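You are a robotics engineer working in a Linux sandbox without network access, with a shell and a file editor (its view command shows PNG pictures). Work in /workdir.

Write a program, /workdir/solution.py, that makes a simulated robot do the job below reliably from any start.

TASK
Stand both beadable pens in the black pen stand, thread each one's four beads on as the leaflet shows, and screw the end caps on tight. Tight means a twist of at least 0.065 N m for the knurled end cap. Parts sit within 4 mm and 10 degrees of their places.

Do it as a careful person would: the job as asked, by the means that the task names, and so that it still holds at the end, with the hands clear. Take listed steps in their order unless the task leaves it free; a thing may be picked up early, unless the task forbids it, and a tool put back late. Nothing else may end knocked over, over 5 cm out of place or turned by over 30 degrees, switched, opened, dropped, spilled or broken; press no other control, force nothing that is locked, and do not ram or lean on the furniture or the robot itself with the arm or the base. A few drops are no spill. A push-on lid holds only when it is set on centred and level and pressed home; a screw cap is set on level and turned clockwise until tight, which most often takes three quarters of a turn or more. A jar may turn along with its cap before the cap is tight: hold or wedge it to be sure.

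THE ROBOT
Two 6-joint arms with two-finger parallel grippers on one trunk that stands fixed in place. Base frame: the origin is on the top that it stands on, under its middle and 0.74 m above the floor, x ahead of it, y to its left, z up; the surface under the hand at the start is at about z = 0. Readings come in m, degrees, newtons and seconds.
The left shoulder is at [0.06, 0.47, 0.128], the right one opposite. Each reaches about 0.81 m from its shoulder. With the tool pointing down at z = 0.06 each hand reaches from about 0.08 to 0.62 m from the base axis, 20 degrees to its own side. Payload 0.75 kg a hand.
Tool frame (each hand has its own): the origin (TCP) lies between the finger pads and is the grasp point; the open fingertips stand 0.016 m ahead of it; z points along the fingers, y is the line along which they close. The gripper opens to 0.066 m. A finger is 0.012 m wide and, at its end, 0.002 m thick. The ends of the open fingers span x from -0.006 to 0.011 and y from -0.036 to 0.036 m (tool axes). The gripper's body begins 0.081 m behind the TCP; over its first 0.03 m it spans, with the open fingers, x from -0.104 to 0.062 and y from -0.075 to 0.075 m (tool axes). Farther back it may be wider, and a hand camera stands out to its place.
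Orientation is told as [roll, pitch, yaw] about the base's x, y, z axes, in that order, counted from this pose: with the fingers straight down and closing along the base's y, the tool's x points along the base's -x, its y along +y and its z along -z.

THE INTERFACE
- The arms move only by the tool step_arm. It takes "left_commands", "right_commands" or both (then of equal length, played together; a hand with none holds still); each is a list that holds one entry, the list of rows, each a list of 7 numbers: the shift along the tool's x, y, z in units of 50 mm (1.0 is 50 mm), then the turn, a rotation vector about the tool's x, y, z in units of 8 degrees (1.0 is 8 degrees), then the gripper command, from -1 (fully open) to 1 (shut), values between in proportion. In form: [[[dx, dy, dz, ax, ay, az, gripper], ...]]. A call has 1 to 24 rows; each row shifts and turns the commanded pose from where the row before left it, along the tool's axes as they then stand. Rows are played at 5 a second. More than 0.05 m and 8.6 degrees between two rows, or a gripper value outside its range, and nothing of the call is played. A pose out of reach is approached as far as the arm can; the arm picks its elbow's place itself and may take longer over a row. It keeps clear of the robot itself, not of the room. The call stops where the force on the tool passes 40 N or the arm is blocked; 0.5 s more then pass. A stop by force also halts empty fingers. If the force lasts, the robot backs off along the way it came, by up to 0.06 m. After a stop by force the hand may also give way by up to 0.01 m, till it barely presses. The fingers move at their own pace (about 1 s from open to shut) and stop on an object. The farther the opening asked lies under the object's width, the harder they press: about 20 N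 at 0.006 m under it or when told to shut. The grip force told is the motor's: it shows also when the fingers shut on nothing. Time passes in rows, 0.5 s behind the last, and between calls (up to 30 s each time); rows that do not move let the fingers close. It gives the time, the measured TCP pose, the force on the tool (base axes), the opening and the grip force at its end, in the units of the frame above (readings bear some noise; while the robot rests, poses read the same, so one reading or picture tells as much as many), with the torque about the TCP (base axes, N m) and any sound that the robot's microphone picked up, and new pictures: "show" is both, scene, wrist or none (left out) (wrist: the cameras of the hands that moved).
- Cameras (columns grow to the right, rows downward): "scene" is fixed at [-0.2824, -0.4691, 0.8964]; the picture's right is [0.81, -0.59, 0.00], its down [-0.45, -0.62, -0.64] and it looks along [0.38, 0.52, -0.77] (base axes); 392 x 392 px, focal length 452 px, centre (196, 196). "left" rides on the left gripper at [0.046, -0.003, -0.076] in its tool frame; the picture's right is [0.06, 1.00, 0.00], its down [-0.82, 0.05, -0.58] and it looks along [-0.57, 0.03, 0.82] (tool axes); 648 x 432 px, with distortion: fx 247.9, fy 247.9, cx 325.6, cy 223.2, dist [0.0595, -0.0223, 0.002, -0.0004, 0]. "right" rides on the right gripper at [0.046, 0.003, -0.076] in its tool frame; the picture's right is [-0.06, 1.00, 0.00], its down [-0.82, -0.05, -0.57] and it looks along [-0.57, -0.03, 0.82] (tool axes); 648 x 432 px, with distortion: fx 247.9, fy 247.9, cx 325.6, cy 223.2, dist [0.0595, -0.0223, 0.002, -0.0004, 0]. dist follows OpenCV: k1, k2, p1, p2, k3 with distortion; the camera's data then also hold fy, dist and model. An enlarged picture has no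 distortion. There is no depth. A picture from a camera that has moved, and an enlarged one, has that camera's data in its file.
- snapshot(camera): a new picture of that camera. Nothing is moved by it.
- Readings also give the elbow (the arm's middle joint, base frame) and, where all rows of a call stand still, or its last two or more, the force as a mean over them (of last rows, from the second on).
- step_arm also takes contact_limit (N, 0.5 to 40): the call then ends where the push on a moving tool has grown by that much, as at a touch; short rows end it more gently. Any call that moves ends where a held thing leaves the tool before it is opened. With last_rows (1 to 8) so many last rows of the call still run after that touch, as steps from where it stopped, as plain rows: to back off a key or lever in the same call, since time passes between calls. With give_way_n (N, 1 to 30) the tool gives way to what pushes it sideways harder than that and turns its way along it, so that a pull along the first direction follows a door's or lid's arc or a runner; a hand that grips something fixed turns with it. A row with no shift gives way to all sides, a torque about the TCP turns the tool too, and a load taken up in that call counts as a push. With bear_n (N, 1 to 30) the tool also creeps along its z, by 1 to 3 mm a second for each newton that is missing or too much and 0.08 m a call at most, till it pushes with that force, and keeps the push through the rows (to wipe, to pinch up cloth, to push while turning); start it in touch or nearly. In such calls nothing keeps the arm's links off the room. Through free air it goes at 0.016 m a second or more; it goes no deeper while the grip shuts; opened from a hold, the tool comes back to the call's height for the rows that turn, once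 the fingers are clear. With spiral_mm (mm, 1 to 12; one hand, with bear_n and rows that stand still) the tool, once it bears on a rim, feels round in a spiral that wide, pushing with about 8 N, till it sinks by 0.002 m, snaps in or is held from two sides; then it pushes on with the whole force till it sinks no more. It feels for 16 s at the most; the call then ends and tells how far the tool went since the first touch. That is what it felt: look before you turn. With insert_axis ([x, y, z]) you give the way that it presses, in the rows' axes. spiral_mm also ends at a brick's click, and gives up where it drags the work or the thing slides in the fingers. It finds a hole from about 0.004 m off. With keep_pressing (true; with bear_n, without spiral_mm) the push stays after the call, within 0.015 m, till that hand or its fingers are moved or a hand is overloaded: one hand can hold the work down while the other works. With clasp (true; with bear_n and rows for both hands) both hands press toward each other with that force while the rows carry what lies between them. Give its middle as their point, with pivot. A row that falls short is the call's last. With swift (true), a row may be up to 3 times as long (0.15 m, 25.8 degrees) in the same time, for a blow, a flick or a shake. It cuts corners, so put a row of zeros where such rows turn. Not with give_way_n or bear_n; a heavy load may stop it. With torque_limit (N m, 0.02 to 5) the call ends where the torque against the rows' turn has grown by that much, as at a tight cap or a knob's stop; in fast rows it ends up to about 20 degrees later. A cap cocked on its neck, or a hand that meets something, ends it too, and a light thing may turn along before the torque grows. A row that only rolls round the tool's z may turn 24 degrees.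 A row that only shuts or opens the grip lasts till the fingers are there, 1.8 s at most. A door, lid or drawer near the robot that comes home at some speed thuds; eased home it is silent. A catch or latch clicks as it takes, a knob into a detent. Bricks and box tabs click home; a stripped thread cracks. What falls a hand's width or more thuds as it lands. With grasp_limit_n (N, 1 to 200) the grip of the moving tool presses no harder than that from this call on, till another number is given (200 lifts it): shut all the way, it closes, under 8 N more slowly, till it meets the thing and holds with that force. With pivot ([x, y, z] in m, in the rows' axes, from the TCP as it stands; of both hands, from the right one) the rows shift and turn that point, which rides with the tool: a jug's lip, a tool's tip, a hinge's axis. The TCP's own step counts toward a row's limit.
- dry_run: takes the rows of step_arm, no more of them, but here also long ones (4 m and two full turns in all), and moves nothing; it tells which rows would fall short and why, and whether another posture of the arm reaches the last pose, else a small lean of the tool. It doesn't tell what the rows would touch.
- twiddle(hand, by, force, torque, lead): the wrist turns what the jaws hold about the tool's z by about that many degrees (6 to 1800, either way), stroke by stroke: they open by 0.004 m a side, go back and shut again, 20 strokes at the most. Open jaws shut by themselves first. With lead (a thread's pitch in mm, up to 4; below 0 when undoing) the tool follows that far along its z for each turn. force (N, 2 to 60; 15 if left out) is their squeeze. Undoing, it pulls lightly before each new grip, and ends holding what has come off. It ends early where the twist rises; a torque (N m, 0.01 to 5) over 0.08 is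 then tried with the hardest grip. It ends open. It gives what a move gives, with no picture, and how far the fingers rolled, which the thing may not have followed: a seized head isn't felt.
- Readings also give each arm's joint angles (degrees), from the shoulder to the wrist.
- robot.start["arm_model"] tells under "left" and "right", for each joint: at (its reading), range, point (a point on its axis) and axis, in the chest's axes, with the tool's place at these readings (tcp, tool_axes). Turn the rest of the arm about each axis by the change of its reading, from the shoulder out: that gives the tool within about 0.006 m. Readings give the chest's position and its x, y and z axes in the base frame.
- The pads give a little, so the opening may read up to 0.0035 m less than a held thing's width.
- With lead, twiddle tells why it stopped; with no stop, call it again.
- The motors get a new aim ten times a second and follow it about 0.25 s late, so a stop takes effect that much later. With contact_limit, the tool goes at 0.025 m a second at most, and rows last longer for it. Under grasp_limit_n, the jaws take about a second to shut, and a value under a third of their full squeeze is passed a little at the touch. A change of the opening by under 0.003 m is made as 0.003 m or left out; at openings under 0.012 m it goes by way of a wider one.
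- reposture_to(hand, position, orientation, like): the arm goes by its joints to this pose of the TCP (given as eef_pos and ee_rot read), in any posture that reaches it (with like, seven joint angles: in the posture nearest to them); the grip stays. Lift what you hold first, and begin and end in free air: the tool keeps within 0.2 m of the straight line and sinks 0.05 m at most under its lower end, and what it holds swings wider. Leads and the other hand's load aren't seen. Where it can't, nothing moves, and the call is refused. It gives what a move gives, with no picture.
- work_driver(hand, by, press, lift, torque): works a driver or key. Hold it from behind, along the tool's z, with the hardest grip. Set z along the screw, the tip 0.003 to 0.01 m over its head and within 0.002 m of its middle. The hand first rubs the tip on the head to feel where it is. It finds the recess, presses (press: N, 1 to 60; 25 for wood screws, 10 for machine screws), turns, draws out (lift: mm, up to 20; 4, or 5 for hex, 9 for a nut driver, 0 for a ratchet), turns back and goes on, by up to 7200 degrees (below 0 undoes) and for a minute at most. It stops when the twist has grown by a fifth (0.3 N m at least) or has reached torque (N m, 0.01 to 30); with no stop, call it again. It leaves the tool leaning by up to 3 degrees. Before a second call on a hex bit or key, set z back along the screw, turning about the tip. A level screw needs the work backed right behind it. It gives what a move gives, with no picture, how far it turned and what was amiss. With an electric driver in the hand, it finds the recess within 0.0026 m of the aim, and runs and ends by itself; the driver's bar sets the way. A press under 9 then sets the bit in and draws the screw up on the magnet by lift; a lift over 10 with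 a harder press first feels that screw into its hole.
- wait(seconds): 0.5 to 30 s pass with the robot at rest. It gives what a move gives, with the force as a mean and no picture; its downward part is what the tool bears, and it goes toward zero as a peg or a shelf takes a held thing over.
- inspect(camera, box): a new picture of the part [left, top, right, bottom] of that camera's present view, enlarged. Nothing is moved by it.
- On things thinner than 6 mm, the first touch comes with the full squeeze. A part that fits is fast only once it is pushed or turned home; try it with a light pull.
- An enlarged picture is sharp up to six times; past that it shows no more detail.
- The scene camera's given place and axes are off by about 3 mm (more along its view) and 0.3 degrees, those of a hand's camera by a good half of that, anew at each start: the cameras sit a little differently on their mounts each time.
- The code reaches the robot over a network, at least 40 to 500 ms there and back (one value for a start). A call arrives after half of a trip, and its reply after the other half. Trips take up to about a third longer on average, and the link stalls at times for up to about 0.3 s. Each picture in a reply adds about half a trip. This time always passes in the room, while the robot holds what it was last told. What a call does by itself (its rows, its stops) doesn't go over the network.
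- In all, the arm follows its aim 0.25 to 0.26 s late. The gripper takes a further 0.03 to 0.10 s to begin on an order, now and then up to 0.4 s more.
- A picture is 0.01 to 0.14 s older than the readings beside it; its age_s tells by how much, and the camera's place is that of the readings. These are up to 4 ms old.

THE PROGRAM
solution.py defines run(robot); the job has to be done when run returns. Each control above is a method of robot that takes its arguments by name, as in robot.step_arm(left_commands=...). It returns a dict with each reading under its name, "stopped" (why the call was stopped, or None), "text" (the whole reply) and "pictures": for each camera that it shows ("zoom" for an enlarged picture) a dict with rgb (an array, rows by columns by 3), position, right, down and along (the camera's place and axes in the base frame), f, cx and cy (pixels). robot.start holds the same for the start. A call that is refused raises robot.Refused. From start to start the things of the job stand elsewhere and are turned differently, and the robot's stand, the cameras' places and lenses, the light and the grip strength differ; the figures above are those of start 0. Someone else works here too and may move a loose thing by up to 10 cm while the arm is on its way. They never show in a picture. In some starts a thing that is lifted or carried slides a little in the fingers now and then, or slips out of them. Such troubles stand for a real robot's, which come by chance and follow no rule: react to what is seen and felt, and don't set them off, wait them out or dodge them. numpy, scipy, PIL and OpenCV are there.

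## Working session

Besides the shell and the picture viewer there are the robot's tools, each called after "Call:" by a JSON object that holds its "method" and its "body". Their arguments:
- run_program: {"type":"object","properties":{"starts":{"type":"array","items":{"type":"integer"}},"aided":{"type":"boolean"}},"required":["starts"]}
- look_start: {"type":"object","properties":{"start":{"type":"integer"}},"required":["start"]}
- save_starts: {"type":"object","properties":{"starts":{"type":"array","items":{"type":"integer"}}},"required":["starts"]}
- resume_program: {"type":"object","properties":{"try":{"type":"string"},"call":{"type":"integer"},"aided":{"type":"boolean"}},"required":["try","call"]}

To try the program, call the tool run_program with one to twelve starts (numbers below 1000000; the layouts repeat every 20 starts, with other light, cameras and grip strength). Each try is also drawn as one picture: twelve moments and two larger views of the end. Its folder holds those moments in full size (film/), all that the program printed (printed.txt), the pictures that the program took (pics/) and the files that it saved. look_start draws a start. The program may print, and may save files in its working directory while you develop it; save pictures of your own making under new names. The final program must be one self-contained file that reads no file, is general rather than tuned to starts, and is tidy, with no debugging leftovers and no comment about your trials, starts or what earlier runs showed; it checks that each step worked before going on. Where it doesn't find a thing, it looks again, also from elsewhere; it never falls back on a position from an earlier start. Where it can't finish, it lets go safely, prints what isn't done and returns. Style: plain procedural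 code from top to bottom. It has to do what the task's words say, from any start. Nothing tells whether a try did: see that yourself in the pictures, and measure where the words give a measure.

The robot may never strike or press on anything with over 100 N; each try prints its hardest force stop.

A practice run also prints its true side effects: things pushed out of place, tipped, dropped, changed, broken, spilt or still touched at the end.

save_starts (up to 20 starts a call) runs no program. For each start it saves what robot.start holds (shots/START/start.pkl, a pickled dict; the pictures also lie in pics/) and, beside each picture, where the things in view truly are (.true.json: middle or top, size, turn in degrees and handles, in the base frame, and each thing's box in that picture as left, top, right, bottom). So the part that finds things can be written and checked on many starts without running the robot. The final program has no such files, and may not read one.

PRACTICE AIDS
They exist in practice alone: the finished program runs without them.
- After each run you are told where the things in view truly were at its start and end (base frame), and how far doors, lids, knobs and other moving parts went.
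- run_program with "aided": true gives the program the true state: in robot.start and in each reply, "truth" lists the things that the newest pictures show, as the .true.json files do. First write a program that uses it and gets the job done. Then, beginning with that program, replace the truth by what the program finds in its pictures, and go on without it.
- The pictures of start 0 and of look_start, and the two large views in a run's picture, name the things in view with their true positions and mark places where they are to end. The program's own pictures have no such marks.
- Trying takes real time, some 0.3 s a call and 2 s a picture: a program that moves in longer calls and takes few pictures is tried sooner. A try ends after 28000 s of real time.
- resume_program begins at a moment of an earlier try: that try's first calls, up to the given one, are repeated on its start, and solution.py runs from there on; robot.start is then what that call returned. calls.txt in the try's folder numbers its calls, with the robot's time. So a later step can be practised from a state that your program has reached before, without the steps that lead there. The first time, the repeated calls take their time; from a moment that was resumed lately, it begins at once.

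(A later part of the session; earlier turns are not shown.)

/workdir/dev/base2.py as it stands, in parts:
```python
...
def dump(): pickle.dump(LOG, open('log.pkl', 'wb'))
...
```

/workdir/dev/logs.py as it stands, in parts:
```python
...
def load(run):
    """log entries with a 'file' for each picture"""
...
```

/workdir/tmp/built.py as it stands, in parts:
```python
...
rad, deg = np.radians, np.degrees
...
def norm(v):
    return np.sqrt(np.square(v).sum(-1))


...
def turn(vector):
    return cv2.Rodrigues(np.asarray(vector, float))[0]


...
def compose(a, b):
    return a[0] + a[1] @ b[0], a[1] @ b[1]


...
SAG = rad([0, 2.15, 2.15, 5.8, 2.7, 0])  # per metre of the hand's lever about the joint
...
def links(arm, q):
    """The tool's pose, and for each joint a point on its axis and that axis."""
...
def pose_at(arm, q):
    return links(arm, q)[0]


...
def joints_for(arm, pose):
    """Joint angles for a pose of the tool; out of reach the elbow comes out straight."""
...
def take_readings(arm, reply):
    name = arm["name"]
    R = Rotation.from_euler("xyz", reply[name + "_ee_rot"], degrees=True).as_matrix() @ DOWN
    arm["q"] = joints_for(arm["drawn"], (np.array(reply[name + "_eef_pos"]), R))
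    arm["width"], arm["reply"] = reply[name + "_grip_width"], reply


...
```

```bash
cd /workdir/dev; cat > an_tw3.py <<'E'
from lib import *
import sys
L=load(sys.argv[1]); lo,hi=int(sys.argv[2]),int(sys.argv[3])
for i in range(lo,hi):
    e=L[i]
    if e[0] in('note','state'):
        continue
    r=e[2]
    caps=[(t['centre'],t['yaw']) for t in r.get('truth',[]) if 'cap' in t['name'] and t['centre'][2]>.1]
    pens=[(t['yaw']) for t in r.get('truth',[]) if 'pen' in t['name'] and 'leaf' not in t['name']]
    if e[0]=='inspect': print(i,'look',caps,pens); continue
    n='left' if 'left_commands' in e[1] else 'right'
    print(i,n[0],np.round(np.array(r[n+'_eef_pos'])*1000,1),r[n+'_joint angles'][6],'w',r[n+'_grip_width'],r[n+'_gripper_force'],r[n+'_force'],r[n+'_moment'],caps)
E
python3 an_tw3.py 041_start1020 1130 1275 | cut -c1-190 | head -100
```

```text
1130 l [119.2 -40.7 156. ] 155.3 w 0.0236 0.2 [0.8, -2.0, 0.7] [-0.04, 0.0, -0.02] [([0.118, -0.039, 0.142], -79.0)]
1132 l [118.6 -38.5 155.8] 155.3 w 0.0236 0.1 [-0.8, 1.1, -0.6] [0.02, 0.0, -0.01] [([0.118, -0.039, 0.142], -79.0)]
1134 l [118.  -40.2 156.1] 155.3 w 0.0236 0.1 [0.3, -1.5, 0.7] [0.01, -0.01, -0.02] [([0.118, -0.039, 0.142], -79.0)]
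1136 l [117.5 -40.6 156.1] 155.3 w 0.0129 19.7 [0.3, -0.3, 0.2] [0.0, -0.02, -0.02] [([0.119, -0.04, 0.142], -79.0)]
1138 l [116.8 -41.1 156. ] 131.7 w 0.0129 20.4 [-0.8, -1.6, 0.9] [-0.03, 0.02, 0.03] [([0.119, -0.041, 0.142], -103.0)]
1140 l [116.3 -40.6 156. ] 108.1 w 0.0129 19.5 [-0.4, -0.4, 0.2] [-0.12, -0.01, 0.03] [([0.119, -0.041, 0.142], -127.0)]
1142 l [116.4 -40.7 156. ] 84.1 w 0.0129 20.1 [1.1, -2.2, 0.6] [0.13, 0.0, 0.04] [([0.119, -0.042, 0.142], -151.0)]
1144 l [116.5 -40.9 155.9] 60.1 w 0.0129 19.9 [0.3, -2.5, 4.6] [0.14, 0.0, 0.04] [([0.119, -0.043, 0.142], -175.0)]
1146 l [116.3 -40.6 155.9] 35.7 w 0.0129 20.2 [-0.3, 0.2, 0.1] [-0.08, 0.0, 0.03] [([0.118, -0.043, 0.142], 161.0)]
1148 l [116.  -40.5 155.9] 12.2 w 0.0129 19.7 [-0.1, -0.6, 0.4] [0.04, 0.08, 0.04] [([0.117, -0.043, 0.142], 137.0)]
1150 l [116.8 -40.4 155.8] -11.8 w 0.0129 19.8 [0.3, -0.2, 2.6] [-0.01, 0.1, 0.11] [([0.117, -0.043, 0.142], 115.0)]
1152 l [116.9 -39.6 155.9] -19.7 w 0.013 19.5 [-0.5, -0.2, 0.8] [0.07, 0.1, 0.1] [([0.117, -0.043, 0.142], 108.0)]
1154 l [117.1 -39.7 155.9] -27.6 w 0.013 20.5 [-0.4, 0.8, 0.7] [0.01, 0.08, 0.13] [([0.117, -0.043, 0.142], 102.0)]
1156 l [117.7 -39.5 155.8] -35.8 w 0.0131 20.1 [0.8, -0.5, 2.6] [0.1, 0.05, 0.09] [([0.117, -0.043, 0.142], 100.0)]
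1158 l [118.7 -39.1 156. ] -43.6 w 0.0128 20.3 [-0.1, -0.5, 1.1] [0.1, 0.04, 0.09] [([0.117, -0.043, 0.142], 99.0)]
1160 l [118.7 -39.5 156. ] -52.0 w 0.0121 20.3 [-0.5, -0.2, 2.0] [0.08, 0.03, 0.06] [([0.116, -0.044, 0.142], 102.0)]
1162 l [119.  -38.7 156.1] -59.8 w 0.0119 19.8 [0.6, 1.4, 1.4] [0.16, 0.02, 0.11] [([0.116, -0.043, 0.142], 99.0)]
1164 l [121.8 -39.1 156.1] -68.2 w 0.0 15.9 [2.0, 0.9, 1.3] [0.05, 0.05, 0.02] [([0.113, -0.044, 0.142], 102.0)]
1166 l [122.9 -38.9 156.1] -68.2 w 0.03 0.1 [0.4, -1.4, 0.9] [0.02, -0.01, -0.05] [([0.118, -0.04, 0.142], 102.0)]
1167 l [122.1 -40.1 203.3] -68.5 w 0.03 0.1 [-0.1, 4.1, -1.0] [-0.02, 0.0, 0.04] [([0.118, -0.04, 0.142], 102.0)]
1168 l [122.2 -40.2 203.7] -68.5 w 0.03 0.0 [-1.6, 4.2, -1.9] [0.0, 0.03, 0.03] [([0.118, -0.04, 0.142], 102.0)]
1170 l [118.1 -39.2 197.5] 0.0 w 0.03 0.1 [-1.0, 1.4, 0.2] [-0.05, -0.02, 0.0] [([0.118, -0.04, 0.142], 102.0)]
1171 look [([0.118, -0.04, 0.142], 102.0)] [-95.0, 175.0, -95.0]
1173 l [117.4 -39.3 195.1] -3.2 w 0.03 0.1 [0.2, -0.9, 1.1] [0.01, -0.02, 0.06] [([0.118, -0.04, 0.142], 102.0)]
1174 l [117.4 -39.2 194.9] -7.2 w 0.03 0.1 [0.5, 0.6, 0.0] [-0.01, 0.0, 0.01] [([0.118, -0.04, 0.142], 102.0)]
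1175 l [117.3 -39.2 194.7] -11.2 w 0.03 0.0 [0.0, 1.3, -0.6] [-0.02, -0.02, 0.05] [([0.118, -0.04, 0.142], 102.0)]
1176 l [117.3 -39.2 194.6] -15.1 w 0.03 0.1 [-1.1, 1.6, 0.2] [-0.02, 0.01, 0.02] [([0.118, -0.04, 0.142], 102.0)]
1177 l [117.7 -38.8 194.6] -19.2 w 0.03 0.1 [0.7, 0.9, 0.4] [-0.03, -0.04, 0.06] [([0.118, -0.04, 0.142], 102.0)]
1178 l [117.  -38.1 194.5] -23.3 w 0.03 0.0 [-0.4, 2.9, 0.2] [-0.02, 0.01, 0.02] [([0.118, -0.04, 0.142], 102.0)]
1179 l [117.1 -38.4 194.4] -27.0 w 0.03 0.1 [1.1, 1.5, 1.3] [-0.02, 0.0, 0.03] [([0.118, -0.04, 0.142], 102.0)]
1180 l [117.3 -38.8 194.1] -31.1 w 0.03 0.0 [-0.5, 0.7, 0.1] [-0.06, 0.03, 0.01] [([0.118, -0.04, 0.142], 102.0)]
1181 l [117.7 -38.7 191.5] 155.5 w 0.03 0.0 [-0.8, -0.6, 1.0] [0.05, 0.02, -0.04] [([0.118, -0.04, 0.142], 102.0)]
1182 l [117.8 -41.1 170.5] 155.6 w 0.03 0.0 [0.5, -4.1, 1.5] [0.03, 0.0, -0.01] [([0.118, -0.04, 0.142], 102.0)]
1183 l [117.5 -40.4 169.7] 155.6 w 0.024 0.1 [1.1, -4.8, 1.5] [0.06, -0.02, 0.0] [([0.118, -0.04, 0.142], 102.0)]
1184 l [117.5 -40.3 169.8] 155.9 w 0.024 0.0 [0.9, -1.8, -0.4] [0.0, -0.06, 0.0] [([0.118, -0.04, 0.142], 102.0)]
1186 l [118.3 -40.5 155.9] 155.9 w 0.024 0.1 [0.0, -4.2, 1.5] [0.03, 0.03, -0.04] [([0.118, -0.04, 0.142], 102.0)]
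1188 l [118.4 -40.8 155.9] 155.9 w 0.024 0.1 [0.3, -3.9, 1.2] [0.02, 0.02, -0.01] [([0.118, -0.04, 0.142], 102.0)]
1190 l [117.6 -39.7 154.1] 155.9 w 0.024 0.1 [0.4, -4.8, 0.0] [0.0, 0.02, 0.04] [([0.118, -0.04, 0.142], 102.0)]
1192 l [118.1 -39.6 154.4] 155.9 w 0.013 19.8 [0.4, -2.8, 0.0] [-0.04, 0.03, -0.02] [([0.119, -0.04, 0.142], 102.0)]
1194 l [116.2 -39.6 154.4] 133.0 w 0.0131 19.8 [-0.7, -4.2, 0.3] [0.02, 0.0, 0.1] [([0.119, -0.039, 0.142], 92.0)]
1196 l [114.7 -39.1 154.4] 125.0 w 0.0128 19.8 [-1.3, -0.9, 0.1] [-0.07, 0.05, 0.11] [([0.118, -0.038, 0.142], 92.0)]
1198 l [114.8 -39.  154.5] 117.0 w 0.0122 20.6 [-0.4, -3.8, -0.4] [0.09, 0.06, 0.08] [([0.12, -0.038, 0.142], 94.0)]
1200 l [115.  -39.8 154.6] 108.8 w 0.008 20.0 [-0.8, -3.8, 1.5] [0.04, 0.03, 0.08] [([0.123, -0.038, 0.142], 97.0)]
1202 l [115.5 -39.4 154.6] 108.3 w 0.0299 0.1 [-0.3, -3.9, 0.3] [0.0, 0.0, 0.03] [([0.118, -0.039, 0.142], 98.0)]
1203 l [115.3 -39.7 198.1] 108.3 w 0.0299 0.1 [-0.1, 3.8, -0.9] [-0.03, -0.01, -0.04] [([0.118, -0.039, 0.142], 98.0)]
1204 l [115.3 -39.9 198.6] 108.3 w 0.0299 0.0 [-0.7, 3.6, -1.8] [-0.04, -0.02, -0.04] [([0.118, -0.039, 0.142], 98.0)]
1206 l [117.3 -40.4 196.8] 0.4 w 0.0299 0.0 [-0.1, 2.7, -0.2] [0.01, 0.01, 0.05] [([0.118, -0.039, 0.142], 98.0)]
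1207 look [([0.118, -0.039, 0.142], 98.0)] [-95.0, 175.0, -95.0]
1209 l [117.5 -40.8 196.8] -3.5 w 0.0299 0.1 [-0.5, 4.2, -1.0] [-0.03, 0.01, 0.0] [([0.118, -0.039, 0.142], 98.0)]
1210 l [117.7 -41.7 196.9] -7.7 w 0.0299 0.0 [-0.5, -1.3, 0.1] [0.05, 0.01, 0.03] [([0.118, -0.039, 0.142], 98.0)]
1211 l [117.6 -42.6 196.8] -11.6 w 0.0299 0.1 [0.5, -0.6, 0.4] [0.02, 0.01, 0.01] [([0.118, -0.039, 0.142], 98.0)]
1212 l [117.6 -41.3 196.7] -16.0 w 0.0299 0.1 [-1.1, 1.9, 0.2] [-0.03, -0.04, 0.07] [([0.118, -0.039, 0.142], 98.0)]
1213 l [117.7 -41.6 196.7] -19.8 w 0.0299 0.0 [-0.3, 0.8, 1.0] [0.02, 0.03, 0.03] [([0.118, -0.039, 0.142], 98.0)]
1214 l [117.8 -41.7 196.6] -23.8 w 0.0299 0.0 [-0.7, -0.1, -0.6] [0.02, 0.03, 0.03] [([0.118, -0.039, 0.142], 98.0)]
1215 l [118.  -41.9 195.8] -27.6 w 0.0299 0.1 [0.1, 0.2, 0.1] [0.01, -0.01, 0.0] [([0.118, -0.039, 0.142], 98.0)]
1216 l [118.  -40.6 195.8] -31.7 w 0.0299 0.0 [0.0, 0.5, -0.3] [0.01, 0.01, 0.02] [([0.118, -0.039, 0.142], 98.0)]
1217 l [118.8 -41.  195.6] 155.5 w 0.0299 0.2 [-0.6, 4.5, -1.6] [-0.04, 0.01, 0.0] [([0.118, -0.039, 0.142], 98.0)]
1218 l [118.9 -39.  168.7] 155.8 w 0.0299 0.1 [0.8, -5.1, 0.9] [0.05, -0.01, 0.01] [([0.118, -0.039, 0.142], 98.0)]
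1219 l [118.8 -38.9 168.4] 155.8 w 0.0239 0.0 [1.1, -4.5, 0.6] [0.05, -0.01, 0.02] [([0.118, -0.039, 0.142], 98.0)]
1220 l [118.8 -38.9 168.5] 155.8 w 0.0239 0.0 [1.0, -4.4, 0.6] [0.05, -0.02, -0.02] [([0.118, -0.039, 0.142], 98.0)]
1222 l [118.2 -38.9 154.6] 155.8 w 0.0239 0.2 [0.3, -3.6, 0.1] [0.07, -0.04, -0.02] [([0.118, -0.039, 0.142], 98.0)]
1224 l [117.9 -39.3 153.7] 155.8 w 0.0128 20.6 [0.9, -3.6, 0.8] [0.07, -0.02, 0.02] [([0.119, -0.04, 0.142], 98.0)]
1226 l [116.  -38.4 154. ] 132.7 w 0.0131 19.9 [-0.4, -0.1, -0.4] [-0.08, 0.01, 0.15] [([0.118, -0.038, 0.142], 90.0)]
1228 l [115.1 -38.9 153.9] 124.5 w 0.0126 19.7 [-0.5, -2.2, -1.1] [0.1, 0.08, 0.09] [([0.119, -0.038, 0.142], 91.0)]
1230 l [115.1 -39.1 154. ] 116.3 w 0.0118 20.1 [-0.3, -2.4, -0.1] [0.03, 0.02, 0.05] [([0.12, -0.038, 0.142], 93.0)]
1232 l [114.6 -38.2 154.2] 108.3 w 0.0078 19.3 [-1.8, -0.4, 0.7] [-0.12, -0.01, 0.09] [([0.123, -0.036, 0.142], 95.0)]
1234 l [115.  -37.5 154.7] 108.1 w 0.0298 0.1 [0.7, 0.6, -1.0] [-0.02, 0.02, 0.03] [([0.118, -0.039, 0.142], 96.0)]
1235 l [115.1 -39.1 197.5] 108.2 w 0.0298 0.1 [-0.9, 4.3, -1.6] [-0.03, 0.03, -0.05] [([0.118, -0.039, 0.142], 96.0)]
1236 l [115.  -39.3 197.7] 108.2 w 0.0298 0.0 [-0.5, 3.8, -0.4] [-0.02, -0.04, -0.03] [([0.118, -0.039, 0.142], 96.0)]
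1238 l [118.  -41.1 194.5] 0.2 w 0.0298 0.1 [0.0, 3.1, -1.7] [-0.06, -0.01, 0.03] [([0.118, -0.039, 0.142], 96.0)]
1239 look [([0.118, -0.039, 0.142], 96.0)] [-95.0, 175.0, -95.0]
1241 l [118.4 -41.9 194.3] -3.7 w 0.0298 0.1 [0.1, -0.9, 1.2] [0.03, 0.02, 0.01] [([0.118, -0.039, 0.142], 96.0)]
1242 l [118.3 -40.6 194.1] -7.7 w 0.0298 0.0 [0.0, 1.6, 0.7] [0.0, 0.0, 0.0] [([0.118, -0.039, 0.142], 96.0)]
1243 l [118.4 -42.  194.2] -11.9 w 0.0298 0.1 [0.5, -0.7, 0.2] [-0.01, 0.01, 0.01] [([0.118, -0.039, 0.142], 96.0)]
1244 l [118.5 -40.8 194. ] -15.9 w 0.0298 0.1 [-0.8, 2.7, -1.4] [-0.01, -0.05, 0.01] [([0.118, -0.039, 0.142], 96.0)]
1245 l [118.7 -41.7 194.1] -19.7 w 0.0298 0.0 [-0.1, 1.8, 0.6] [0.0, 0.03, 0.01] [([0.118, -0.039, 0.142], 96.0)]
1246 l [118.8 -41.7 194.1] -23.8 w 0.0298 0.0 [-0.3, 1.5, 0.0] [0.0, 0.0, 0.02] [([0.118, -0.039, 0.142], 96.0)]
1247 l [118.9 -42.1 194.1] -27.7 w 0.0298 0.0 [-0.8, 1.0, -0.5] [-0.02, 0.0, 0.02] [([0.118, -0.039, 0.142], 96.0)]
1248 l [119.  -42.1 194. ] -31.7 w 0.0298 0.0 [-0.3, -2.0, 0.6] [0.01, 0.0, 0.01] [([0.118, -0.039, 0.142], 96.0)]
1249 l [119.6 -41.8 193.7] 155.6 w 0.0298 0.1 [-0.6, 0.4, 0.3] [0.03, 0.0, -0.02] [([0.118, -0.039, 0.142], 96.0)]
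1250 l [119.4 -39.2 166.4] 155.8 w 0.0298 0.1 [1.0, -5.6, 1.2] [-0.02, -0.03, 0.0] [([0.118, -0.039, 0.142], 96.0)]
1251 l [119.1 -38.6 166.2] 155.8 w 0.0238 0.1 [1.0, -4.9, 1.7] [0.05, -0.04, 0.0] [([0.118, -0.039, 0.142], 96.0)]
1252 l [119.1 -38.5 166.3] 155.8 w 0.0238 0.0 [1.4, -5.0, 1.1] [0.05, -0.02, -0.02] [([0.118, -0.039, 0.142], 96.0)]
1254 l [118.4 -39.4 156.5] 155.8 w 0.0238 0.0 [0.0, -3.3, 0.1] [0.05, -0.03, -0.02] [([0.118, -0.039, 0.142], 96.0)]
1256 l [118.6 -39.1 156. ] 155.8 w 0.0238 0.0 [-0.1, -2.3, 0.8] [0.01, 0.04, -0.02] [([0.118, -0.039, 0.142], 96.0)]
1258 l [118.6 -39.  156. ] 155.8 w 0.0238 0.0 [0.9, -2.8, 1.2] [0.0, -0.01, 0.0] [([0.118, -0.039, 0.142], 96.0)]
1260 l [118.3 -38.8 155.1] 155.8 w 0.0238 0.0 [0.4, -2.9, 0.4] [-0.01, 0.0, 0.0] [([0.118, -0.039, 0.142], 96.0)]
1262 l [118.4 -38.7 155. ] 155.8 w 0.0128 19.8 [-0.2, -2.0, 0.7] [-0.05, 0.0, -0.01] [([0.119, -0.04, 0.142], 96.0)]
1264 l [116.2 -38.6 155.2] 132.7 w 0.013 20.1 [-0.9, -1.4, 0.1] [-0.04, -0.02, 0.11] [([0.118, -0.039, 0.142], 88.0)]
1266 l [115.1 -38.8 155.1] 124.7 w 0.0129 19.9 [-1.2, -1.0, -0.3] [-0.02, 0.07, 0.14] [([0.118, -0.038, 0.142], 88.0)]
1268 l [115.1 -38.5 155.1] 116.7 w 0.0119 19.6 [-0.9, -1.5, 0.6] [-0.04, 0.06, 0.09] [([0.12, -0.038, 0.142], 91.0)]
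1270 l [114.7 -38.6 155.2] 108.5 w 0.0085 20.1 [-1.0, -1.5, -0.1] [-0.02, -0.03, 0.06] [([0.123, -0.037, 0.142], 94.0)]
1272 l [114.9 -38.1 155.5] 108.3 w 0.0304 0.0 [0.6, -1.4, 0.5] [-0.02, 0.04, 0.05] [([0.118, -0.039, 0.142], 93.0)]
1273 l [114.6 -38.6 195.4] 108.3 w 0.0304 0.0 [-0.6, 4.2, -0.3] [-0.01, -0.02, -0.01] [([0.118, -0.039, 0.142], 93.0)]
```

```bash
cd /workdir/dev; cat > an_law.py <<'E'
from logs import *
import sys,pickle
data=[]
for r in sys.argv[1:]:
    L=load(r); cur=None; out=[]; pen=None
    for i,e in enumerate(L):
        if e[0]=='note' and e[1][0]=='step': cur=None; pen=e[1][2] if len(e[1])>2 else None; start=i
        if e[0]=='note' and e[1][0] in('twist','grip cap'):
            rep=L[i-1][2]; name='left' if 'left_commands' in L[i-1][1] else 'right'
            p=np.array(rep[name+'_eef_pos'])
            caps=[t for t in rep['truth'] if 'cap' in t['name'] and t['centre'][2]>.13 and np.linalg.norm(np.array(t['centre'][:2])-p[:2])<.035]
            pens=[t for t in rep['truth'] if t['name'].startswith(pen+' bead')]
            if not caps: continue
            if cur is None: cur=[]; out.append(cur)
            cur.append((caps[0]['yaw'],pens[0]['yaw'] if pens else np.nan,e[1][2] if e[1][0]=='twist' and e[1][2] is not None else np.nan,rep[name+'_gripper_force'],caps[0]['centre'][2]))
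    for c in out:
        c=np.array(c,float); a=-np.degrees(np.unwrap(np.radians(c[:,0]))); a-=a[0]
        p=-np.degrees(np.unwrap(np.radians(c[:,1]))); p-=p[0]
        data.append((r,a,p,c[:,2],c[:,3]))
        print(r[-4:],'F%.0f'%c[-1,3],' '.join('%d/%s:%s'%(x,'%d'%y if y==y else '?','%d'%round(100*t) if t==t else '-') for x,y,t in list(zip(a,p,c[:,2]))[-8:]))
pickle.dump(data,open('/workdir/tmp/law.pkl','wb'))
E
python3 an_law.py $(cd ../runs; ls -d 039_* 041_*)
```

```text
1000 F24 1043/4:5 1066/4:9 1074/4:6 1097/5:10 1103/6:12 1111/7:15 1118/7:15 1123/8:19
1000 F24 985/3:5 1008/3:1 1033/3:5 1057/2:8 1081/3:7 1104/4:16 1112/6:15 1120/6:17
1001 F24 1030/4:6 1054/4:7 1078/5:4 1096/6:5 1109/7:15 1115/7:16 1122/7:15 1128/8:20
1001 F24 994/5:3 1018/5:3 1042/5:7 1066/5:3 1090/6:9 1098/7:11 1105/7:14 1112/8:18
1002 F20 1052/4:3 1076/5:5 1084/5:7 1104/6:13 1109/6:12 1114/6:15 1117/6:11 1117/6:10
1002 F20 1073/4:10 1075/3:7 1077/4:7 1082/5:9 1088/5:9 1095/6:10 1102/6:11 1108/7:15
1003 F28 999/4:4 1024/3:4 1048/4:6 1073/5:5 1096/6:12 1104/6:13 1112/7:16 1120/7:15
1003 F28 1069/6:10 1077/6:8 1085/6:6 1093/7:8 1100/7:9 1107/8:12 1115/8:12 1121/8:14
1004 F24 994/4:5 1018/4:2 1042/4:5 1066/4:5 1089/5:9 1096/5:13 1104/6:11 1111/7:18
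1004 F22 1104/5:9 1104/4:6 1104/3:6 1105/4:8 1109/5:10 1115/5:13 1120/5:12 1120/5:15
1005 F33 1028/4:2 1052/4:7 1076/5:6 1100/6:14 1108/7:17 1110/6:10 1111/7:11 1116/8:15
1005 F33 1058/5:6 1082/6:9 1089/6:10 1097/7:12 1104/7:12 1112/8:13 1119/8:11 1126/8:22
1006 F33 997/3:0 1021/3:8 1029/2:3 1053/2:3 1077/3:11 1085/3:10 1093/3:13 1101/3:16
1007 F33 1030/5:2 1054/5:4 1078/6:5 1101/7:10 1108/8:12 1115/8:11 1121/9:13 1129/9:20
1007 F32 1033/1:8 1041/1:7 1049/1:5 1057/1:6 1081/3:7 1104/4:10 1112/5:17 1120/5:18
1009 F29 1005/3:-2 1030/3:1 1054/2:5 1078/3:8 1101/4:9 1109/4:13 1117/5:17 1125/5:14
1009 F29 1027/4:2 1051/5:5 1075/5:9 1083/6:7 1091/6:11 1099/6:5 1107/7:13 1114/7:18
1011 F26 1110/7:7 1111/6:10 1110/6:7 1111/6:7 1115/8:12 1120/8:13 1126/8:15 1126/7:13
1011 F26 1015/5:7 1023/5:4 1048/4:3 1071/6:6 1095/6:11 1103/7:11 1110/8:16 1111/7:9
1012 F22 1109/7:12 1109/7:10 1109/7:10 1109/6:8 1109/6:9 1111/7:14 1115/8:18 1119/8:18
1012 F22 1020/4:4 1044/5:0 1067/5:8 1089/6:6 1109/7:13 1115/8:13 1120/8:14 1121/8:13
1013 F31 1006/5:6 1031/5:6 1055/4:3 1079/5:7 1102/5:17 1110/7:10 1118/7:20 1125/8:19
1013 F31 1027/5:5 1052/5:4 1075/5:7 1099/7:12 1107/7:8 1114/8:13 1115/8:10 1115/7:10
1014 F25 1045/3:3 1069/3:7 1093/5:9 1100/5:12 1107/6:11 1114/6:12 1120/7:16 1126/7:18
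1014 F25 1101/6:9 1108/7:15 1116/7:13 1116/7:9 1116/5:6 1117/6:11 1119/8:15 1125/8:18
1016 F24 1067/5:7 1084/5:9 1091/6:7 1098/6:10 1105/7:14 1112/7:13 1118/7:16 1123/7:20
1016 F24 1006/3:2 1030/3:4 1054/3:2 1078/4:8 1100/6:13 1107/7:12 1114/7:18 1119/8:15
1017 F25 1023/2:1 1047/3:6 1068/4:-1 1088/5:9 1096/5:12 1102/6:12 1109/7:12 1115/7:18
1017 F25 1013/5:1 1038/4:3 1062/5:7 1086/6:8 1094/6:13 1102/7:9 1109/7:14 1116/8:17
1018 F33 1028/2:4 1052/2:2 1076/3:6 1100/5:10 1107/5:13 1110/5:11 1110/4:9 1113/6:15
1018 F33 1029/4:3 1054/5:5 1078/5:8 1086/5:7 1094/5:9 1102/7:11 1110/7:12 1118/7:15
1019 F33 985/4:3 1009/4:7 1033/4:4 1057/5:3 1081/5:7 1104/7:13 1112/7:15 1118/8:18
1019 F33 1024/4:0 1048/4:6 1072/5:4 1095/6:11 1102/6:11 1110/7:14 1117/8:14 1124/7:21
1020 F20 1117/6:9 1115/3:5 1113/1:9 1112/0:- 1120/7:11 1120/7:14 1117/3:9 1114/0:6
1020 F20 1059/4:5 1082/5:7 1102/6:8 1105/6:11 1110/7:9 1114/7:16 1119/8:17 1123/8:14
1021 F24 1018/3:4 1043/3:7 1067/3:3 1091/3:10 1099/4:10 1107/5:11 1115/5:16 1122/6:20
1021 F24 970/4:3 994/4:3 1018/4:6 1042/4:4 1066/5:6 1090/6:9 1098/6:15 1106/6:14
1022 F33 1017/3:7 1041/3:5 1065/4:8 1073/4:5 1097/5:13 1105/6:10 1112/6:14 1120/7:18
1022 F33 1078/4:10 1085/5:13 1094/5:11 1101/5:7 1109/6:12 1117/7:10 1124/7:16 1131/8:20
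1023 F33 974/3:4 998/2:4 1022/2:5 1046/1:7 1069/2:4 1094/3:6 1114/4:16 1121/5:17
1023 F33 999/3:0 1023/3:3 1046/3:7 1070/5:6 1093/5:7 1101/6:8 1109/6:14 1116/7:18
```

```bash
cd /workdir/dev; python3 - <<'E'
import pickle,numpy as np
D=pickle.load(open('/workdir/tmp/law.pkl','rb'))
rows=[]
for r,a,p,t,F in D:
    rel=a-p
    for k in range(1,len(a)):
        if t[k]==t[k] and a[k]-a[k-1]>=6: rows.append((rel[k],t[k]))
rows=np.array(rows)
for lo,hi in [(0,300),(300,600),(600,900),(900,1000),(1000,1030),(1030,1050),(1050,1060),(1060,1070),(1070,1080),(1080,1090),(1090,1095),(1095,1100),(1100,1105),(1105,1110),(1110,1115),(1115,1125)]:
    m=(rows[:,0]>=lo)&(rows[:,0]<hi); print(lo,hi,m.sum(),'%.3f %.3f'%(rows[m,1].mean(),rows[m,1].std()))
print(sorted(int(np.nanmax(a-p)) for r,a,p,t,F in D))
E
```

```text
0 300 508 0.036 0.021
300 600 536 0.037 0.022
600 900 519 0.035 0.021
900 1000 179 0.036 0.020
1000 1030 55 0.036 0.023
1030 1050 38 0.053 0.020
1050 1060 16 0.055 0.022
1060 1070 22 0.060 0.025
1070 1080 26 0.073 0.016
1080 1090 27 0.095 0.018
1090 1095 23 0.109 0.026
1095 1100 28 0.114 0.024
1100 1105 28 0.136 0.023
1105 1110 23 0.146 0.024
1110 1115 18 0.153 0.026
1115 1125 14 0.182 0.024
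[1097, 1100, 1100, 1104, 1104, 1104, 1107, 1107, 1108, 1108, 1108, 1108, 1109, 1110, 1111, 1111, 1111, 1111, 1113, 1113, 1113, 1113, 1114, 1114, 1114, 1114, 1115, 1115, 1115, 1116, 1116, 1117, 1117, 1117, 1118, 1118, 1119, 1120, 1120, 1120, 1123]
```

```bash
cd /workdir/dev; python3 show.py 041_start1015 2300 2390 -,spot,way | cut -c1-150 | head -40; python3 show.py 041_start1015 592 930 -,spot,way,trim,board | cut -c1-150 | head -60; cat moves.py
```

```text
2301 c1167 t1392 sight cap moved (-0.1 -0.0 -1.5) t0/az-158->t1/az-48 score 81 share 0.82 cap
2304 t1397 STOP step_arm None
2309 c1172 t1399 sight cap moved (2.1 -0.9 2.5) t0/az-158->t2/az-53 score 76 share 0.75 cap
2322 c1184 t1413    trim (3.0 0.3 -24.2) F-0.5
2324 c1185 t1414    trim (1.9 0.1 -10.5) F1.0
2326 c1186 t1414    trim (0.6 -0.1 -8.2) F1.7
2328 c1187 t1415    trim (1.5 -0.5 -8.0) F1.8
2330 c1188 t1416    trim (1.3 -0.3 -8.7) F0.9
2332 c1189 t1417    trim (1.4 -0.5 -9.9) F1.5
2334 c1190 t1418    trim (1.4 -1.2 -9.8) F1.0
2336 c1191 t1419    trim (-0.4 -0.6 -11.2) F1.3
2338 c1192 t1419    trim (1.0 -0.3 -11.8) F0.9
2340 c1193 t1420    trim (1.0 -0.4 -12.2) F0.1
2342 c1194 t1421    trim (0.1 -1.0 -12.3) F1.4
2349 c1199 t1429 sight cap moved (2.0 -1.1 3.8) t0/az-158->t1/az-53 score 69 share 0.75 cap
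2362 c1211 t1443    trim (1.2 -2.2 -23.5) F-1.6
2364 c1212 t1444    trim (1.8 -1.5 -12.6) F1.9
2366 c1213 t1445    trim (1.4 -0.5 -10.8) F0.4
2368 c1214 t1446    trim (0.1 -0.5 -10.4) F0.3
2370 c1215 t1447    trim (0.7 -0.1 -11.2) F1.2
2372 c1216 t1447    trim (0.4 0.2 -10.1) F0.7
2374 c1217 t1448    trim (-0.2 -0.5 -11.4) F1.4
2376 c1218 t1449    trim (1.6 -0.5 -10.6) F1.3
2378 c1219 t1450    trim (-0.1 -1.1 -10.6) F1.9
2380 c1220 t1451    trim (1.6 -0.8 -11.3) F1.2
2382 c1221 t1452    trim (-0.1 -1.2 -11.2) F0.8
2389 c1226 t1459 sight cap moved (1.7 0.0 1.4) t0/az-158->t2/az-58 score 78 share 0.78 cap
cpu 137 pictures 323
592 c306 t411 step yellow teal
600 c311 t421 examine yellow (201.2 262.4 7.0) {'cap': -7, 'faceted': 55, 'spacer': 1}
603 c312 t421 examined yellow (201.3 260.9 7.3) t0/az-59 hole 1.00
604 c312 t421 grasp yellow cost 2.16 left (204.7 255.2 16.6) yaw-59 p20 open 32
609 c315 t426 sight yellow moved (0.1 -0.5 -0.2) t0/az-59->t0/az-113 score 130 share 0.84 yellow
620 c320 t431 closed yellow False w16.6 (2.9 -0.6 11.5) lean17 skew-1
623 c322 t433 sight yellow moved (-1.1 0.1 0.7) t1/az99->t0/az113 score 105 share 0.91 yellow
624 c322 t433 load yellow (3.5 -0.9 11.4) lean17 skew-0 w16.6
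626 c322 t433 mount yellow left yaw60 p17 holds True
635 c329 t442 pen teal n=3 (303.3 -34.7 43.9) t1/az-30 share 0.48 moved (0.8 -0.8 -2.4)
637 c330 t442 sight yellow moved (-1.4 1.1 0.8) t1/az139->t0/az172 score 104 share 0.90 yellow
638 c330 t442 load yellow (3.3 0.9 10.8) lean17 skew-0 w16.6
661 c341 t453 lower (-1.6 3.6 -5.7) None w16.6 F[-3.1, 4.9, -0.5]
664 c342 t454 mount yellow left yaw165 p17 holds True
675 c351 t468 pen teal n=3 (301.8 -35.6 46.8) t1/az-125 share 0.50 moved (-1.5 -0.9 2.8)
677 c352 t468 sight yellow moved (-1.5 2.6 -0.6) t1/az125->t0/az110 score 81 share 0.82 yellow
678 c352 t468 load yellow (1.4 -1.2 10.3) lean17 skew-0 w16.6
701 c363 t478 lower (-0.1 0.3 -2.5) None w16.6 F[-0.8, 0.9, -0.3]
707 c365 t479 lower (-2.0 2.7 -5.7) None w16.6 F[1.8, -3.8, 6.1]
710 c366 t480 mount yellow left yaw90 p17 holds True
721 c375 t495 pen teal n=3 (302.3 -34.3 48.4) t0/az70 share 0.59 moved (0.6 1.3 1.6)
723 c376 t495 sight yellow moved (-1.9 -1.6 -0.2) t1/az112->t1/az100 score 107 share 0.85 yellow
724 c376 t495 load yellow (2.8 0.7 11.0) lean17 skew-0 w16.4
747 c387 t506 lower (-0.8 3.1 -5.4) None w16.4 F[-0.8, 1.8, -1.8]
750 c388 t507 mount yellow left yaw60 p17 holds True
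758 c394 t512 pen teal n=3 (302.4 -34.8 44.9) t0/az1 share 0.55 moved (0.1 -0.5 -3.4)
760 c395 t512 sight yellow moved (-0.1 0.1 -0.3) t1/az119->t1/az126 score 107 share 0.80 yellow
761 c395 t512 load yellow (2.7 0.8 11.1) lean17 skew-0 w16.4
784 c406 t522 lower (-1.7 2.6 -6.1) None w16.4 F[0.1, -1.1, 1.1]
786 c407 t523 set down yellow cost 1.82 (200.4 -14.8 17.6) yaw-120 p17
807 c421 t558 examine yellow (204.9 -11.7 8.2) {'faceted': 29}
810 c422 t558 examined yellow (204.5 -7.6 9.2) t3/az96 hole 0.99
811 c422 t558 grasp yellow cost 0.65 right (204.2 -4.6 20.2) yaw96 p-0 open 32
818 c427 t566 sight yellow moved (-3.8 -2.6 -0.1) t3/az96->t4/az97 score 18 share 0.15 yellow
845 c441 t580 examine yellow (204.5 -7.6 9.2) {'faceted': -87}
851 c445 t586 examine yellow (204.5 -7.6 9.2) {'faceted': -93}
855 c447 t588 examine yellow (145.4 -28.2 7.1) {'cap': -6, 'faceted': 40, 'spacer': -1}
858 c448 t588 examined yellow (145.5 -28.3 7.2) t0/az46 hole 1.00
859 c448 t588 grasp yellow cost 0.74 right (146.3 -27.5 18.5) yaw46 p-10 open 32
864 c451 t593 sight yellow moved (0.9 -0.5 -0.3) t0/az46->t0/az87 score 168 share 0.86 yellow
873 c455 t598 closed yellow False w16.4 (2.8 0.2 10.1) lean-11 skew0
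876 c457 t600 sight yellow moved (0.1 -0.5 -0.5) t0/az-8->t0/az9 score 119 share 0.94 yellow
877 c457 t600 load yellow (3.2 -0.4 10.4) lean-11 skew-0 w16.4
879 c457 t600 mount yellow right yaw60 p-11 holds True
888 c464 t608 pen teal n=3 (303.0 -32.9 46.7) t0/az39 share 0.55 moved (0.6 1.8 1.8)
890 c465 t608 sight yellow moved (0.2 -0.3 0.1) t0/az-38->t1/az-9 score 113 share 0.90 yellow
891 c465 t608 load yellow (3.3 -0.7 10.3) lean-11 skew-0 w16.4
902 c470 t613 lower (-0.0 0.3 0.0) None w16.4 F[0.3, 0.3, -0.7]
906 c471 t614 lower (0.1 0.3 0.9) None w16.4 F[0.9, 0.1, 0.5]
912 c473 t616 lower (-0.1 -0.4 -1.5) None w16.4 F[1.3, 0.6, 1.7]
916 c474 t617 lower (0.2 0.5 0.8) None w16.4 F[0.4, 1.4, 0.5]
920 c476 t619 LOST yellow (302.5 -31.9 180.4)
924 c479 t621 sight yellow moved (-0.4 -0.3 1.8) t0/az39->t0/az75 score 143 share 0.86 yellow
926 c479 t621 step gold pink
cpu 137 pictures 323
"""moves.py RUN [names]: when boards, stand and leaflet moved"""
from logs import *
import sys
L=load(sys.argv[1]); keys=sys.argv[2].split(',') if len(sys.argv)>2 else ['board','stand','leaflet','shirt']
last={}; clock=0; note=None
for i,e in enumerate(L):
    if e[0]=='note' and e[1][0] in('step','grasp','mount','closed','set down','examined'): note=e[1][:2]
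    if e[2]:
        clock=e[2].get('clock',clock)
        for t in e[2].get('truth') or []:
            if any(k in t['name'] for k in keys):
                c=np.array(t['centre']); key=t['name']+('' if 'board' not in t['name'] else 'L' if c[1]>0 else 'R')
                if key in last and (np.abs(c-last[key][0]).max()>0.0015 or abs(t.get('yaw',0)-last[key][1])>1.5): print(i,'t%.0f'%clock,key,last[key][0]*1000,last[key][1],'->',c*1000,t.get('yaw',0),'last seen',last[key][2],note)
                if key not in last or np.abs(c-last[key][0]).max()>0.0015 or abs(t.get('yaw',0)-last[key][1])>1.5: last[key]=[c,t.get('yaw',0),i]
                last[key][2]=i
```

```bash
cd /workdir/dev; cat > an_stuck.py <<'E'
from lib import *
import sys
def note(*a): pass
L=load(sys.argv[1]); lo,hi=int(sys.argv[2]),int(sys.argv[3]); name=sys.argv[4]
k=max(i for i,e in enumerate(L) if e[0]=='state' and i<=lo)
world=pickle.loads(L[k][1]); arm=[a for a in world['arms'] if a['name']==name][0]
np.set_printoptions(precision=2,suppress=True,linewidth=200)
print('lead',deg(arm['lead']))
for i in range(k,hi):
    e=L[i]
    if e[2] and 'left_eef_pos' in e[2]:
        rows=e[1].get(name+'_commands')
        take_readings(arm,e[2])
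        if rows:
            pose=pose_at(arm['drawn'],arm['aim'])
            for r in rows[0]: pose=compose(pose,(np.array(r[:3])*0.05,turn(rad(8*np.array(r[3:6])))))
            arm['aim']=joints_for(arm['drawn'],pose)
            (_, R), pivots, axes = links(arm, arm['q'])
            sag = SAG * np.cross(axes, pivots[5] + 0.1 * R[:, 2] - pivots)[:, 2]
            if i>=lo: print(i,'q',deg(arm['q']),'aim-q',deg(arm['aim']-arm['q']),'sag',deg(sag)[1:5],e[2][name+'_force'],e[2]['stopped'],'reach' if 'reach' in e[2]['text'] else '')
            if e[2]['stopped'] or 'out of reach' in e[2]['text']: arm['aim']=arm['q']
E
python3 an_stuck.py 041_start1015 2302 2345 left | cut -c1-220; python3 an_stuck.py 041_start1015 638 662 left | cut -c1-220; python3 - <<'E'
import sys; sys.path.insert(0,'/workdir/dev')
from logs import *
L=load('041_start1015'); print(L[2304][2]['text'][:700]); print(L[54][2]['text'][:400])
E
```

```text
lead [[-0.32 -0.3   0.6  -0.38 -0.53 -0.18]
 [ 0.02 -0.04  0.53  0.04  0.21  0.08]]
2302 q [-70.76  34.11  49.29  18.37  87.1  127.85] aim-q [-0.33 -0.77  0.57 -0.34 -0.6  -0.21] sag [-1.15 -0.68  0.17 -0.05] [-0.8, 3.9, -1.2] None 
2304 q [-65.62  50.77  17.79   4.78 110.5   28.04] aim-q [  1.36   1.03  -5.52  -4.3    5.14 -28.64] sag [-1.19 -0.61  0.03 -0.01] [0.6, -2.1, -0.3] None reach
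2305 q [-65.62  50.75  17.78   4.78 110.52  28.04] aim-q [-0.    0.02  0.   -0.   -0.02 -0.01] sag [-1.19 -0.61  0.03 -0.01] [0.6, -2.4, -1.0] None 
2307 q [-64.4   50.2   15.36   0.66 114.25  -0.33] aim-q [ 0.14  1.59 -3.09 -0.18  1.39 -0.27] sag [-1.17 -0.59 -0.   -0.01] [0.2, -0.1, -1.4] None 
2310 q [-64.4   49.5   16.28   0.41 113.5    2.46] aim-q [ 0.14  2.29 -4.02  0.07  2.14  0.94] sag [-1.17 -0.6  -0.   -0.01] [0.2, -2.7, -0.8] None 
2311 q [-64.31  49.27  15.45   0.36 114.64   6.64] aim-q [ 0.05  2.53 -3.18  0.11  1.    0.76] sag [-1.16 -0.59 -0.   -0.01] [-0.8, 1.0, -0.2] None 
2312 q [-64.26  50.7   15.12   0.38 114.42  10.7 ] aim-q [ 0.    1.1  -2.86  0.09  1.22  0.7 ] sag [-1.17 -0.59 -0.   -0.01] [0.8, -1.7, 0.0] None 
2313 q [-64.27  49.4   14.79   0.61 114.74  14.68] aim-q [ 0.01  2.4  -2.52 -0.13  0.9   0.72] sag [-1.16 -0.59 -0.   -0.01] [-0.8, 1.6, -0.6] None 
2314 q [-64.28  51.86  12.83   0.53 115.78  18.64] aim-q [ 0.02 -0.06 -0.57 -0.05 -0.14  0.76] sag [-1.17 -0.59 -0.   -0.01] [0.3, -1.0, -0.5] None 
2315 q [-64.27  49.23  15.46   0.56 114.45  22.66] aim-q [ 0.01  2.57 -3.19 -0.08  1.19  0.74] sag [-1.16 -0.59 -0.   -0.01] [-1.3, 1.6, -0.7] None 
2316 q [-64.22  50.55  14.41   0.49 114.37  26.69] aim-q [-0.04  1.24 -2.14 -0.02  1.27  0.71] sag [-1.17 -0.59 -0.   -0.01] [0.0, -1.8, -1.0] None 
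2317 q [-64.25  51.1   14.03   0.49 114.84  30.76] aim-q [-0.01  0.7  -1.76 -0.02  0.8   0.64] sag [-1.17 -0.59 -0.   -0.01] [1.5, -1.1, -0.2] None 
2318 q [ -64.21   50.73   14.65    0.44  114.77 -155.73] aim-q [-0.05  1.07 -2.39  0.04  0.87 -0.28] sag [-1.17 -0.59 -0.   -0.01] [0.7, -1.7, -0.4] None 
2319 q [ -64.07   46.2    25.96    0.34  106.37 -155.78] aim-q [ 0.19 -0.44  2.03 -0.22 -2.01  0.7 ] sag [-1.18 -0.63 -0.01 -0.01] [-1.1, 1.2, -1.6] None 
2320 q [ -63.99   45.9    26.74    0.02  105.49 -155.49] aim-q [ 0.11 -0.13  1.26  0.1  -1.13  0.42] sag [-1.18 -0.63 -0.01 -0.02] [-0.2, 1.2, -1.4] None 
2321 q [ -64.02   45.94   27.36    0.08  104.91 -156.01] aim-q [ 0.14 -0.18  0.63  0.04 -0.54  0.01] sag [-1.18 -0.63 -0.01 -0.02] [-0.4, -0.9, -0.5] None 
2323 q [ -63.98   44.77   32.25    0.25  101.56 -156.23] aim-q [-0.31 -0.18  0.13  0.17 -0.16  0.15] sag [-1.18 -0.64 -0.01 -0.01] [2.6, -5.2, 1.0] None 
2325 q [ -63.99   44.03   34.09    0.64  100.08 -156.29] aim-q [-0.25 -0.61  1.07 -0.08 -0.9  -0.01] sag [-1.18 -0.64 -0.   -0.02] [2.0, -5.1, 1.7] None 
2327 q [ -63.97   42.75   36.53    0.39   98.37 -156.22] aim-q [-0.29 -0.07  0.08  0.24 -0.33 -0.13] sag [-1.18 -0.65 -0.01 -0.02] [2.9, -5.5, 1.8] None 
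2329 q [ -63.97   41.51   38.71    0.43   96.53 -156.25] aim-q [-0.26 -0.1   0.14  0.23 -0.27 -0.04] sag [-1.18 -0.65 -0.01 -0.02] [3.3, -5.6, 0.9] None 
2331 q [ -63.98   40.21   40.9     0.48   94.75 -156.29] aim-q [-0.26 -0.04  0.12  0.28 -0.29 -0.03] sag [-1.17 -0.66 -0.   -0.03] [2.9, -5.4, 1.5] None 
2333 q [ -63.95   38.95   43.25    0.46   92.9  -156.19] aim-q [-0.3  -0.08  0.06  0.39 -0.42 -0.17] sag [-1.17 -0.66 -0.01 -0.03] [3.0, -5.3, 1.0] None 
2335 q [ -63.95   37.7    45.32    0.84   90.71 -156.25] aim-q [-0.26 -0.08  0.19 -0.   -0.26 -0.02] sag [-1.17 -0.67 -0.   -0.04] [2.6, -4.7, 1.3] None 
2337 q [ -63.95   36.36   47.69    0.48   88.63 -156.23] aim-q [-0.26  0.01  0.09 -0.2  -0.22 -0.09] sag [-1.16 -0.68 -0.   -0.04] [2.1, -5.1, 0.9] None 
2339 q [ -63.97   35.31   49.55    0.52   86.93 -156.3 ] aim-q [-0.25 -0.27  0.64  0.28 -0.77  0.  ] sag [-1.16 -0.68 -0.   -0.05] [2.3, -4.3, 0.1] None 
2341 q [ -63.92   34.12   51.72    0.68   84.88 -156.14] aim-q [-0.31 -0.13  0.52  0.2  -0.69 -0.22] sag [-1.15 -0.68 -0.   -0.05] [2.5, -4.2, 1.4] None 
2343 q [ -63.94   33.91   52.12    0.75   84.12 -156.21] aim-q [-0.29  0.08  0.12  0.12  0.07 -0.15] sag [-1.15 -0.69 -0.   -0.05] [2.0, -3.4, 1.3] None 
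2344 q [ -63.92   33.8    46.03    0.71   89.15 -156.4 ] aim-q [-0.28  0.38 -1.36 -0.03  0.18  0.08] sag [-1.15 -0.68 -0.   -0.06] [0.6, 0.1, -1.3] None 
lead [[-0.57 -0.26  0.6  -0.44 -0.6  -0.13]
 [ 0.2   0.17  0.52  0.24  0.4   0.13]]
639 q [ -58.     36.72   48.54  -14.33   87.83 -116.5 ] aim-q [-0.21 -2.96  2.59 -0.6  -1.65  0.43] sag [-1.16 -0.67 -0.15 -0.04] [2.0, -4.2, 0.7] None 
641 q [ -57.96   36.64   48.89  -13.99   88.   -116.31] aim-q [-0.63 -1.54  1.82 -0.35 -1.37 -0.27] sag [-1.16 -0.67 -0.15 -0.04] [-1.1, 1.9, -0.7] None 
643 q [ -57.99   36.57   49.05  -14.34   87.93 -116.4 ] aim-q [-0.55 -1.54  1.89 -0.59 -1.5   0.02] sag [-1.16 -0.67 -0.15 -0.04] [-1.6, 3.0, -0.8] None 
645 q [ -57.97   36.64   48.93  -14.38   88.07 -116.39] aim-q [-0.6  -1.68  2.2  -0.02 -1.83 -0.08] sag [-1.16 -0.67 -0.15 -0.04] [-1.3, 2.4, -1.1] None 
647 q [ -57.96   36.67   48.88  -14.39   88.12 -116.29] aim-q [-0.58 -1.64  2.14  0.01 -1.83 -0.17] sag [-1.16 -0.67 -0.15 -0.04] [-0.9, 0.0, -0.4] None 
649 q [ -57.96   36.65   48.94  -13.9    87.53 -116.3 ] aim-q [-0.58 -1.59  2.03 -0.42 -1.27 -0.06] sag [-1.16 -0.67 -0.15 -0.04] [0.7, -2.3, 0.5] None 
651 q [ -57.97   36.63   49.27  -14.16   87.3  -116.32] aim-q [-0.57 -1.58  1.72 -0.7  -1.07 -0.06] sag [-1.16 -0.67 -0.15 -0.04] [2.0, -2.7, 0.5] None 
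653 q [ -57.97   36.66   49.19  -14.33   89.06 -116.33] aim-q [-0.58 -1.64  1.86 -0.28 -1.65 -0.06] sag [-1.16 -0.67 -0.15 -0.03] [-2.9, 3.7, -0.8] None 
655 q [ -57.98   37.84   47.19  -14.08   88.68 -116.35] aim-q [-0.57 -1.54  1.93 -0.28 -1.62 -0.06] sag [-1.17 -0.67 -0.15 -0.04] [-2.1, 4.0, -2.0] None 
657 q [ -57.98   37.87   47.12  -14.12   90.6  -116.38] aim-q [-0.58 -1.71  1.67 -0.43 -1.18 -0.05] sag [-1.16 -0.66 -0.15 -0.03] [-1.5, 2.6, -1.2] None 
659 q [ -58.     38.92   44.83  -14.15   90.98 -116.4 ] aim-q [-0.56 -1.63  2.22 -0.41 -2.05 -0.05] sag [-1.17 -0.67 -0.15 -0.03] [-3.1, 4.9, -0.5] None 
clock: 1396.6
left_eef_pos: [0.3021, -0.027, 0.1817]
left_ee_rot: [4.4, 1.2, -91.9]
left_force: [0.6, -2.1, -0.3]
left_moment: [-0.03, -0.05, -0.04]
left_grip_width: 0.0298
left_gripper_force: 0.1
left_joint angles: [65.7, 51.0, 0.0, 17.4, -4.8, 110.7, -28.1]
left_elbow: [0.172, 0.223, 0.27]
left hand out of reach, approached as far as the arm can: row 15 (row 15: the arm is stretched; short by 0.001 m and 7.0 degrees)
right_eef_pos: [0.2565, -0.4641, 0.3084]
right_ee_rot: [4.1, 0.4, -0.2]
right_force: [-0.3, 1.2, -0.7]
right_moment: [0.02, 0.06, 0.02]
right_grip_width: 0.0298
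right_gripper_force: 0.1
right_joint angles: [-2.4, -28.1, 0.0, 101.3, 4.3, 107.4, -1.0]
right_elbow: [-0.0291, -0.4
clock: 74.8
left_eef_pos: [0.1386, 0.3623, 0.4494]
left_ee_rot: [37.8, -19.3, -121.1]
left_force: [-0.3, -0.8, -1.9]
left_moment: [-0.01, 0.01, -0.05]
left_grip_width: 0.066
left_gripper_force: 0.1
left_joint angles: [-17.6, -49.8, 0.0, 89.4, 44.8, 116.2, -102.8]
left_elbow: [-0.1221, 0.412, 0.367]
left hand out of reach, approached as far as the arm can: row 8 (row 8: joint 5 at its end (1 is at 
```

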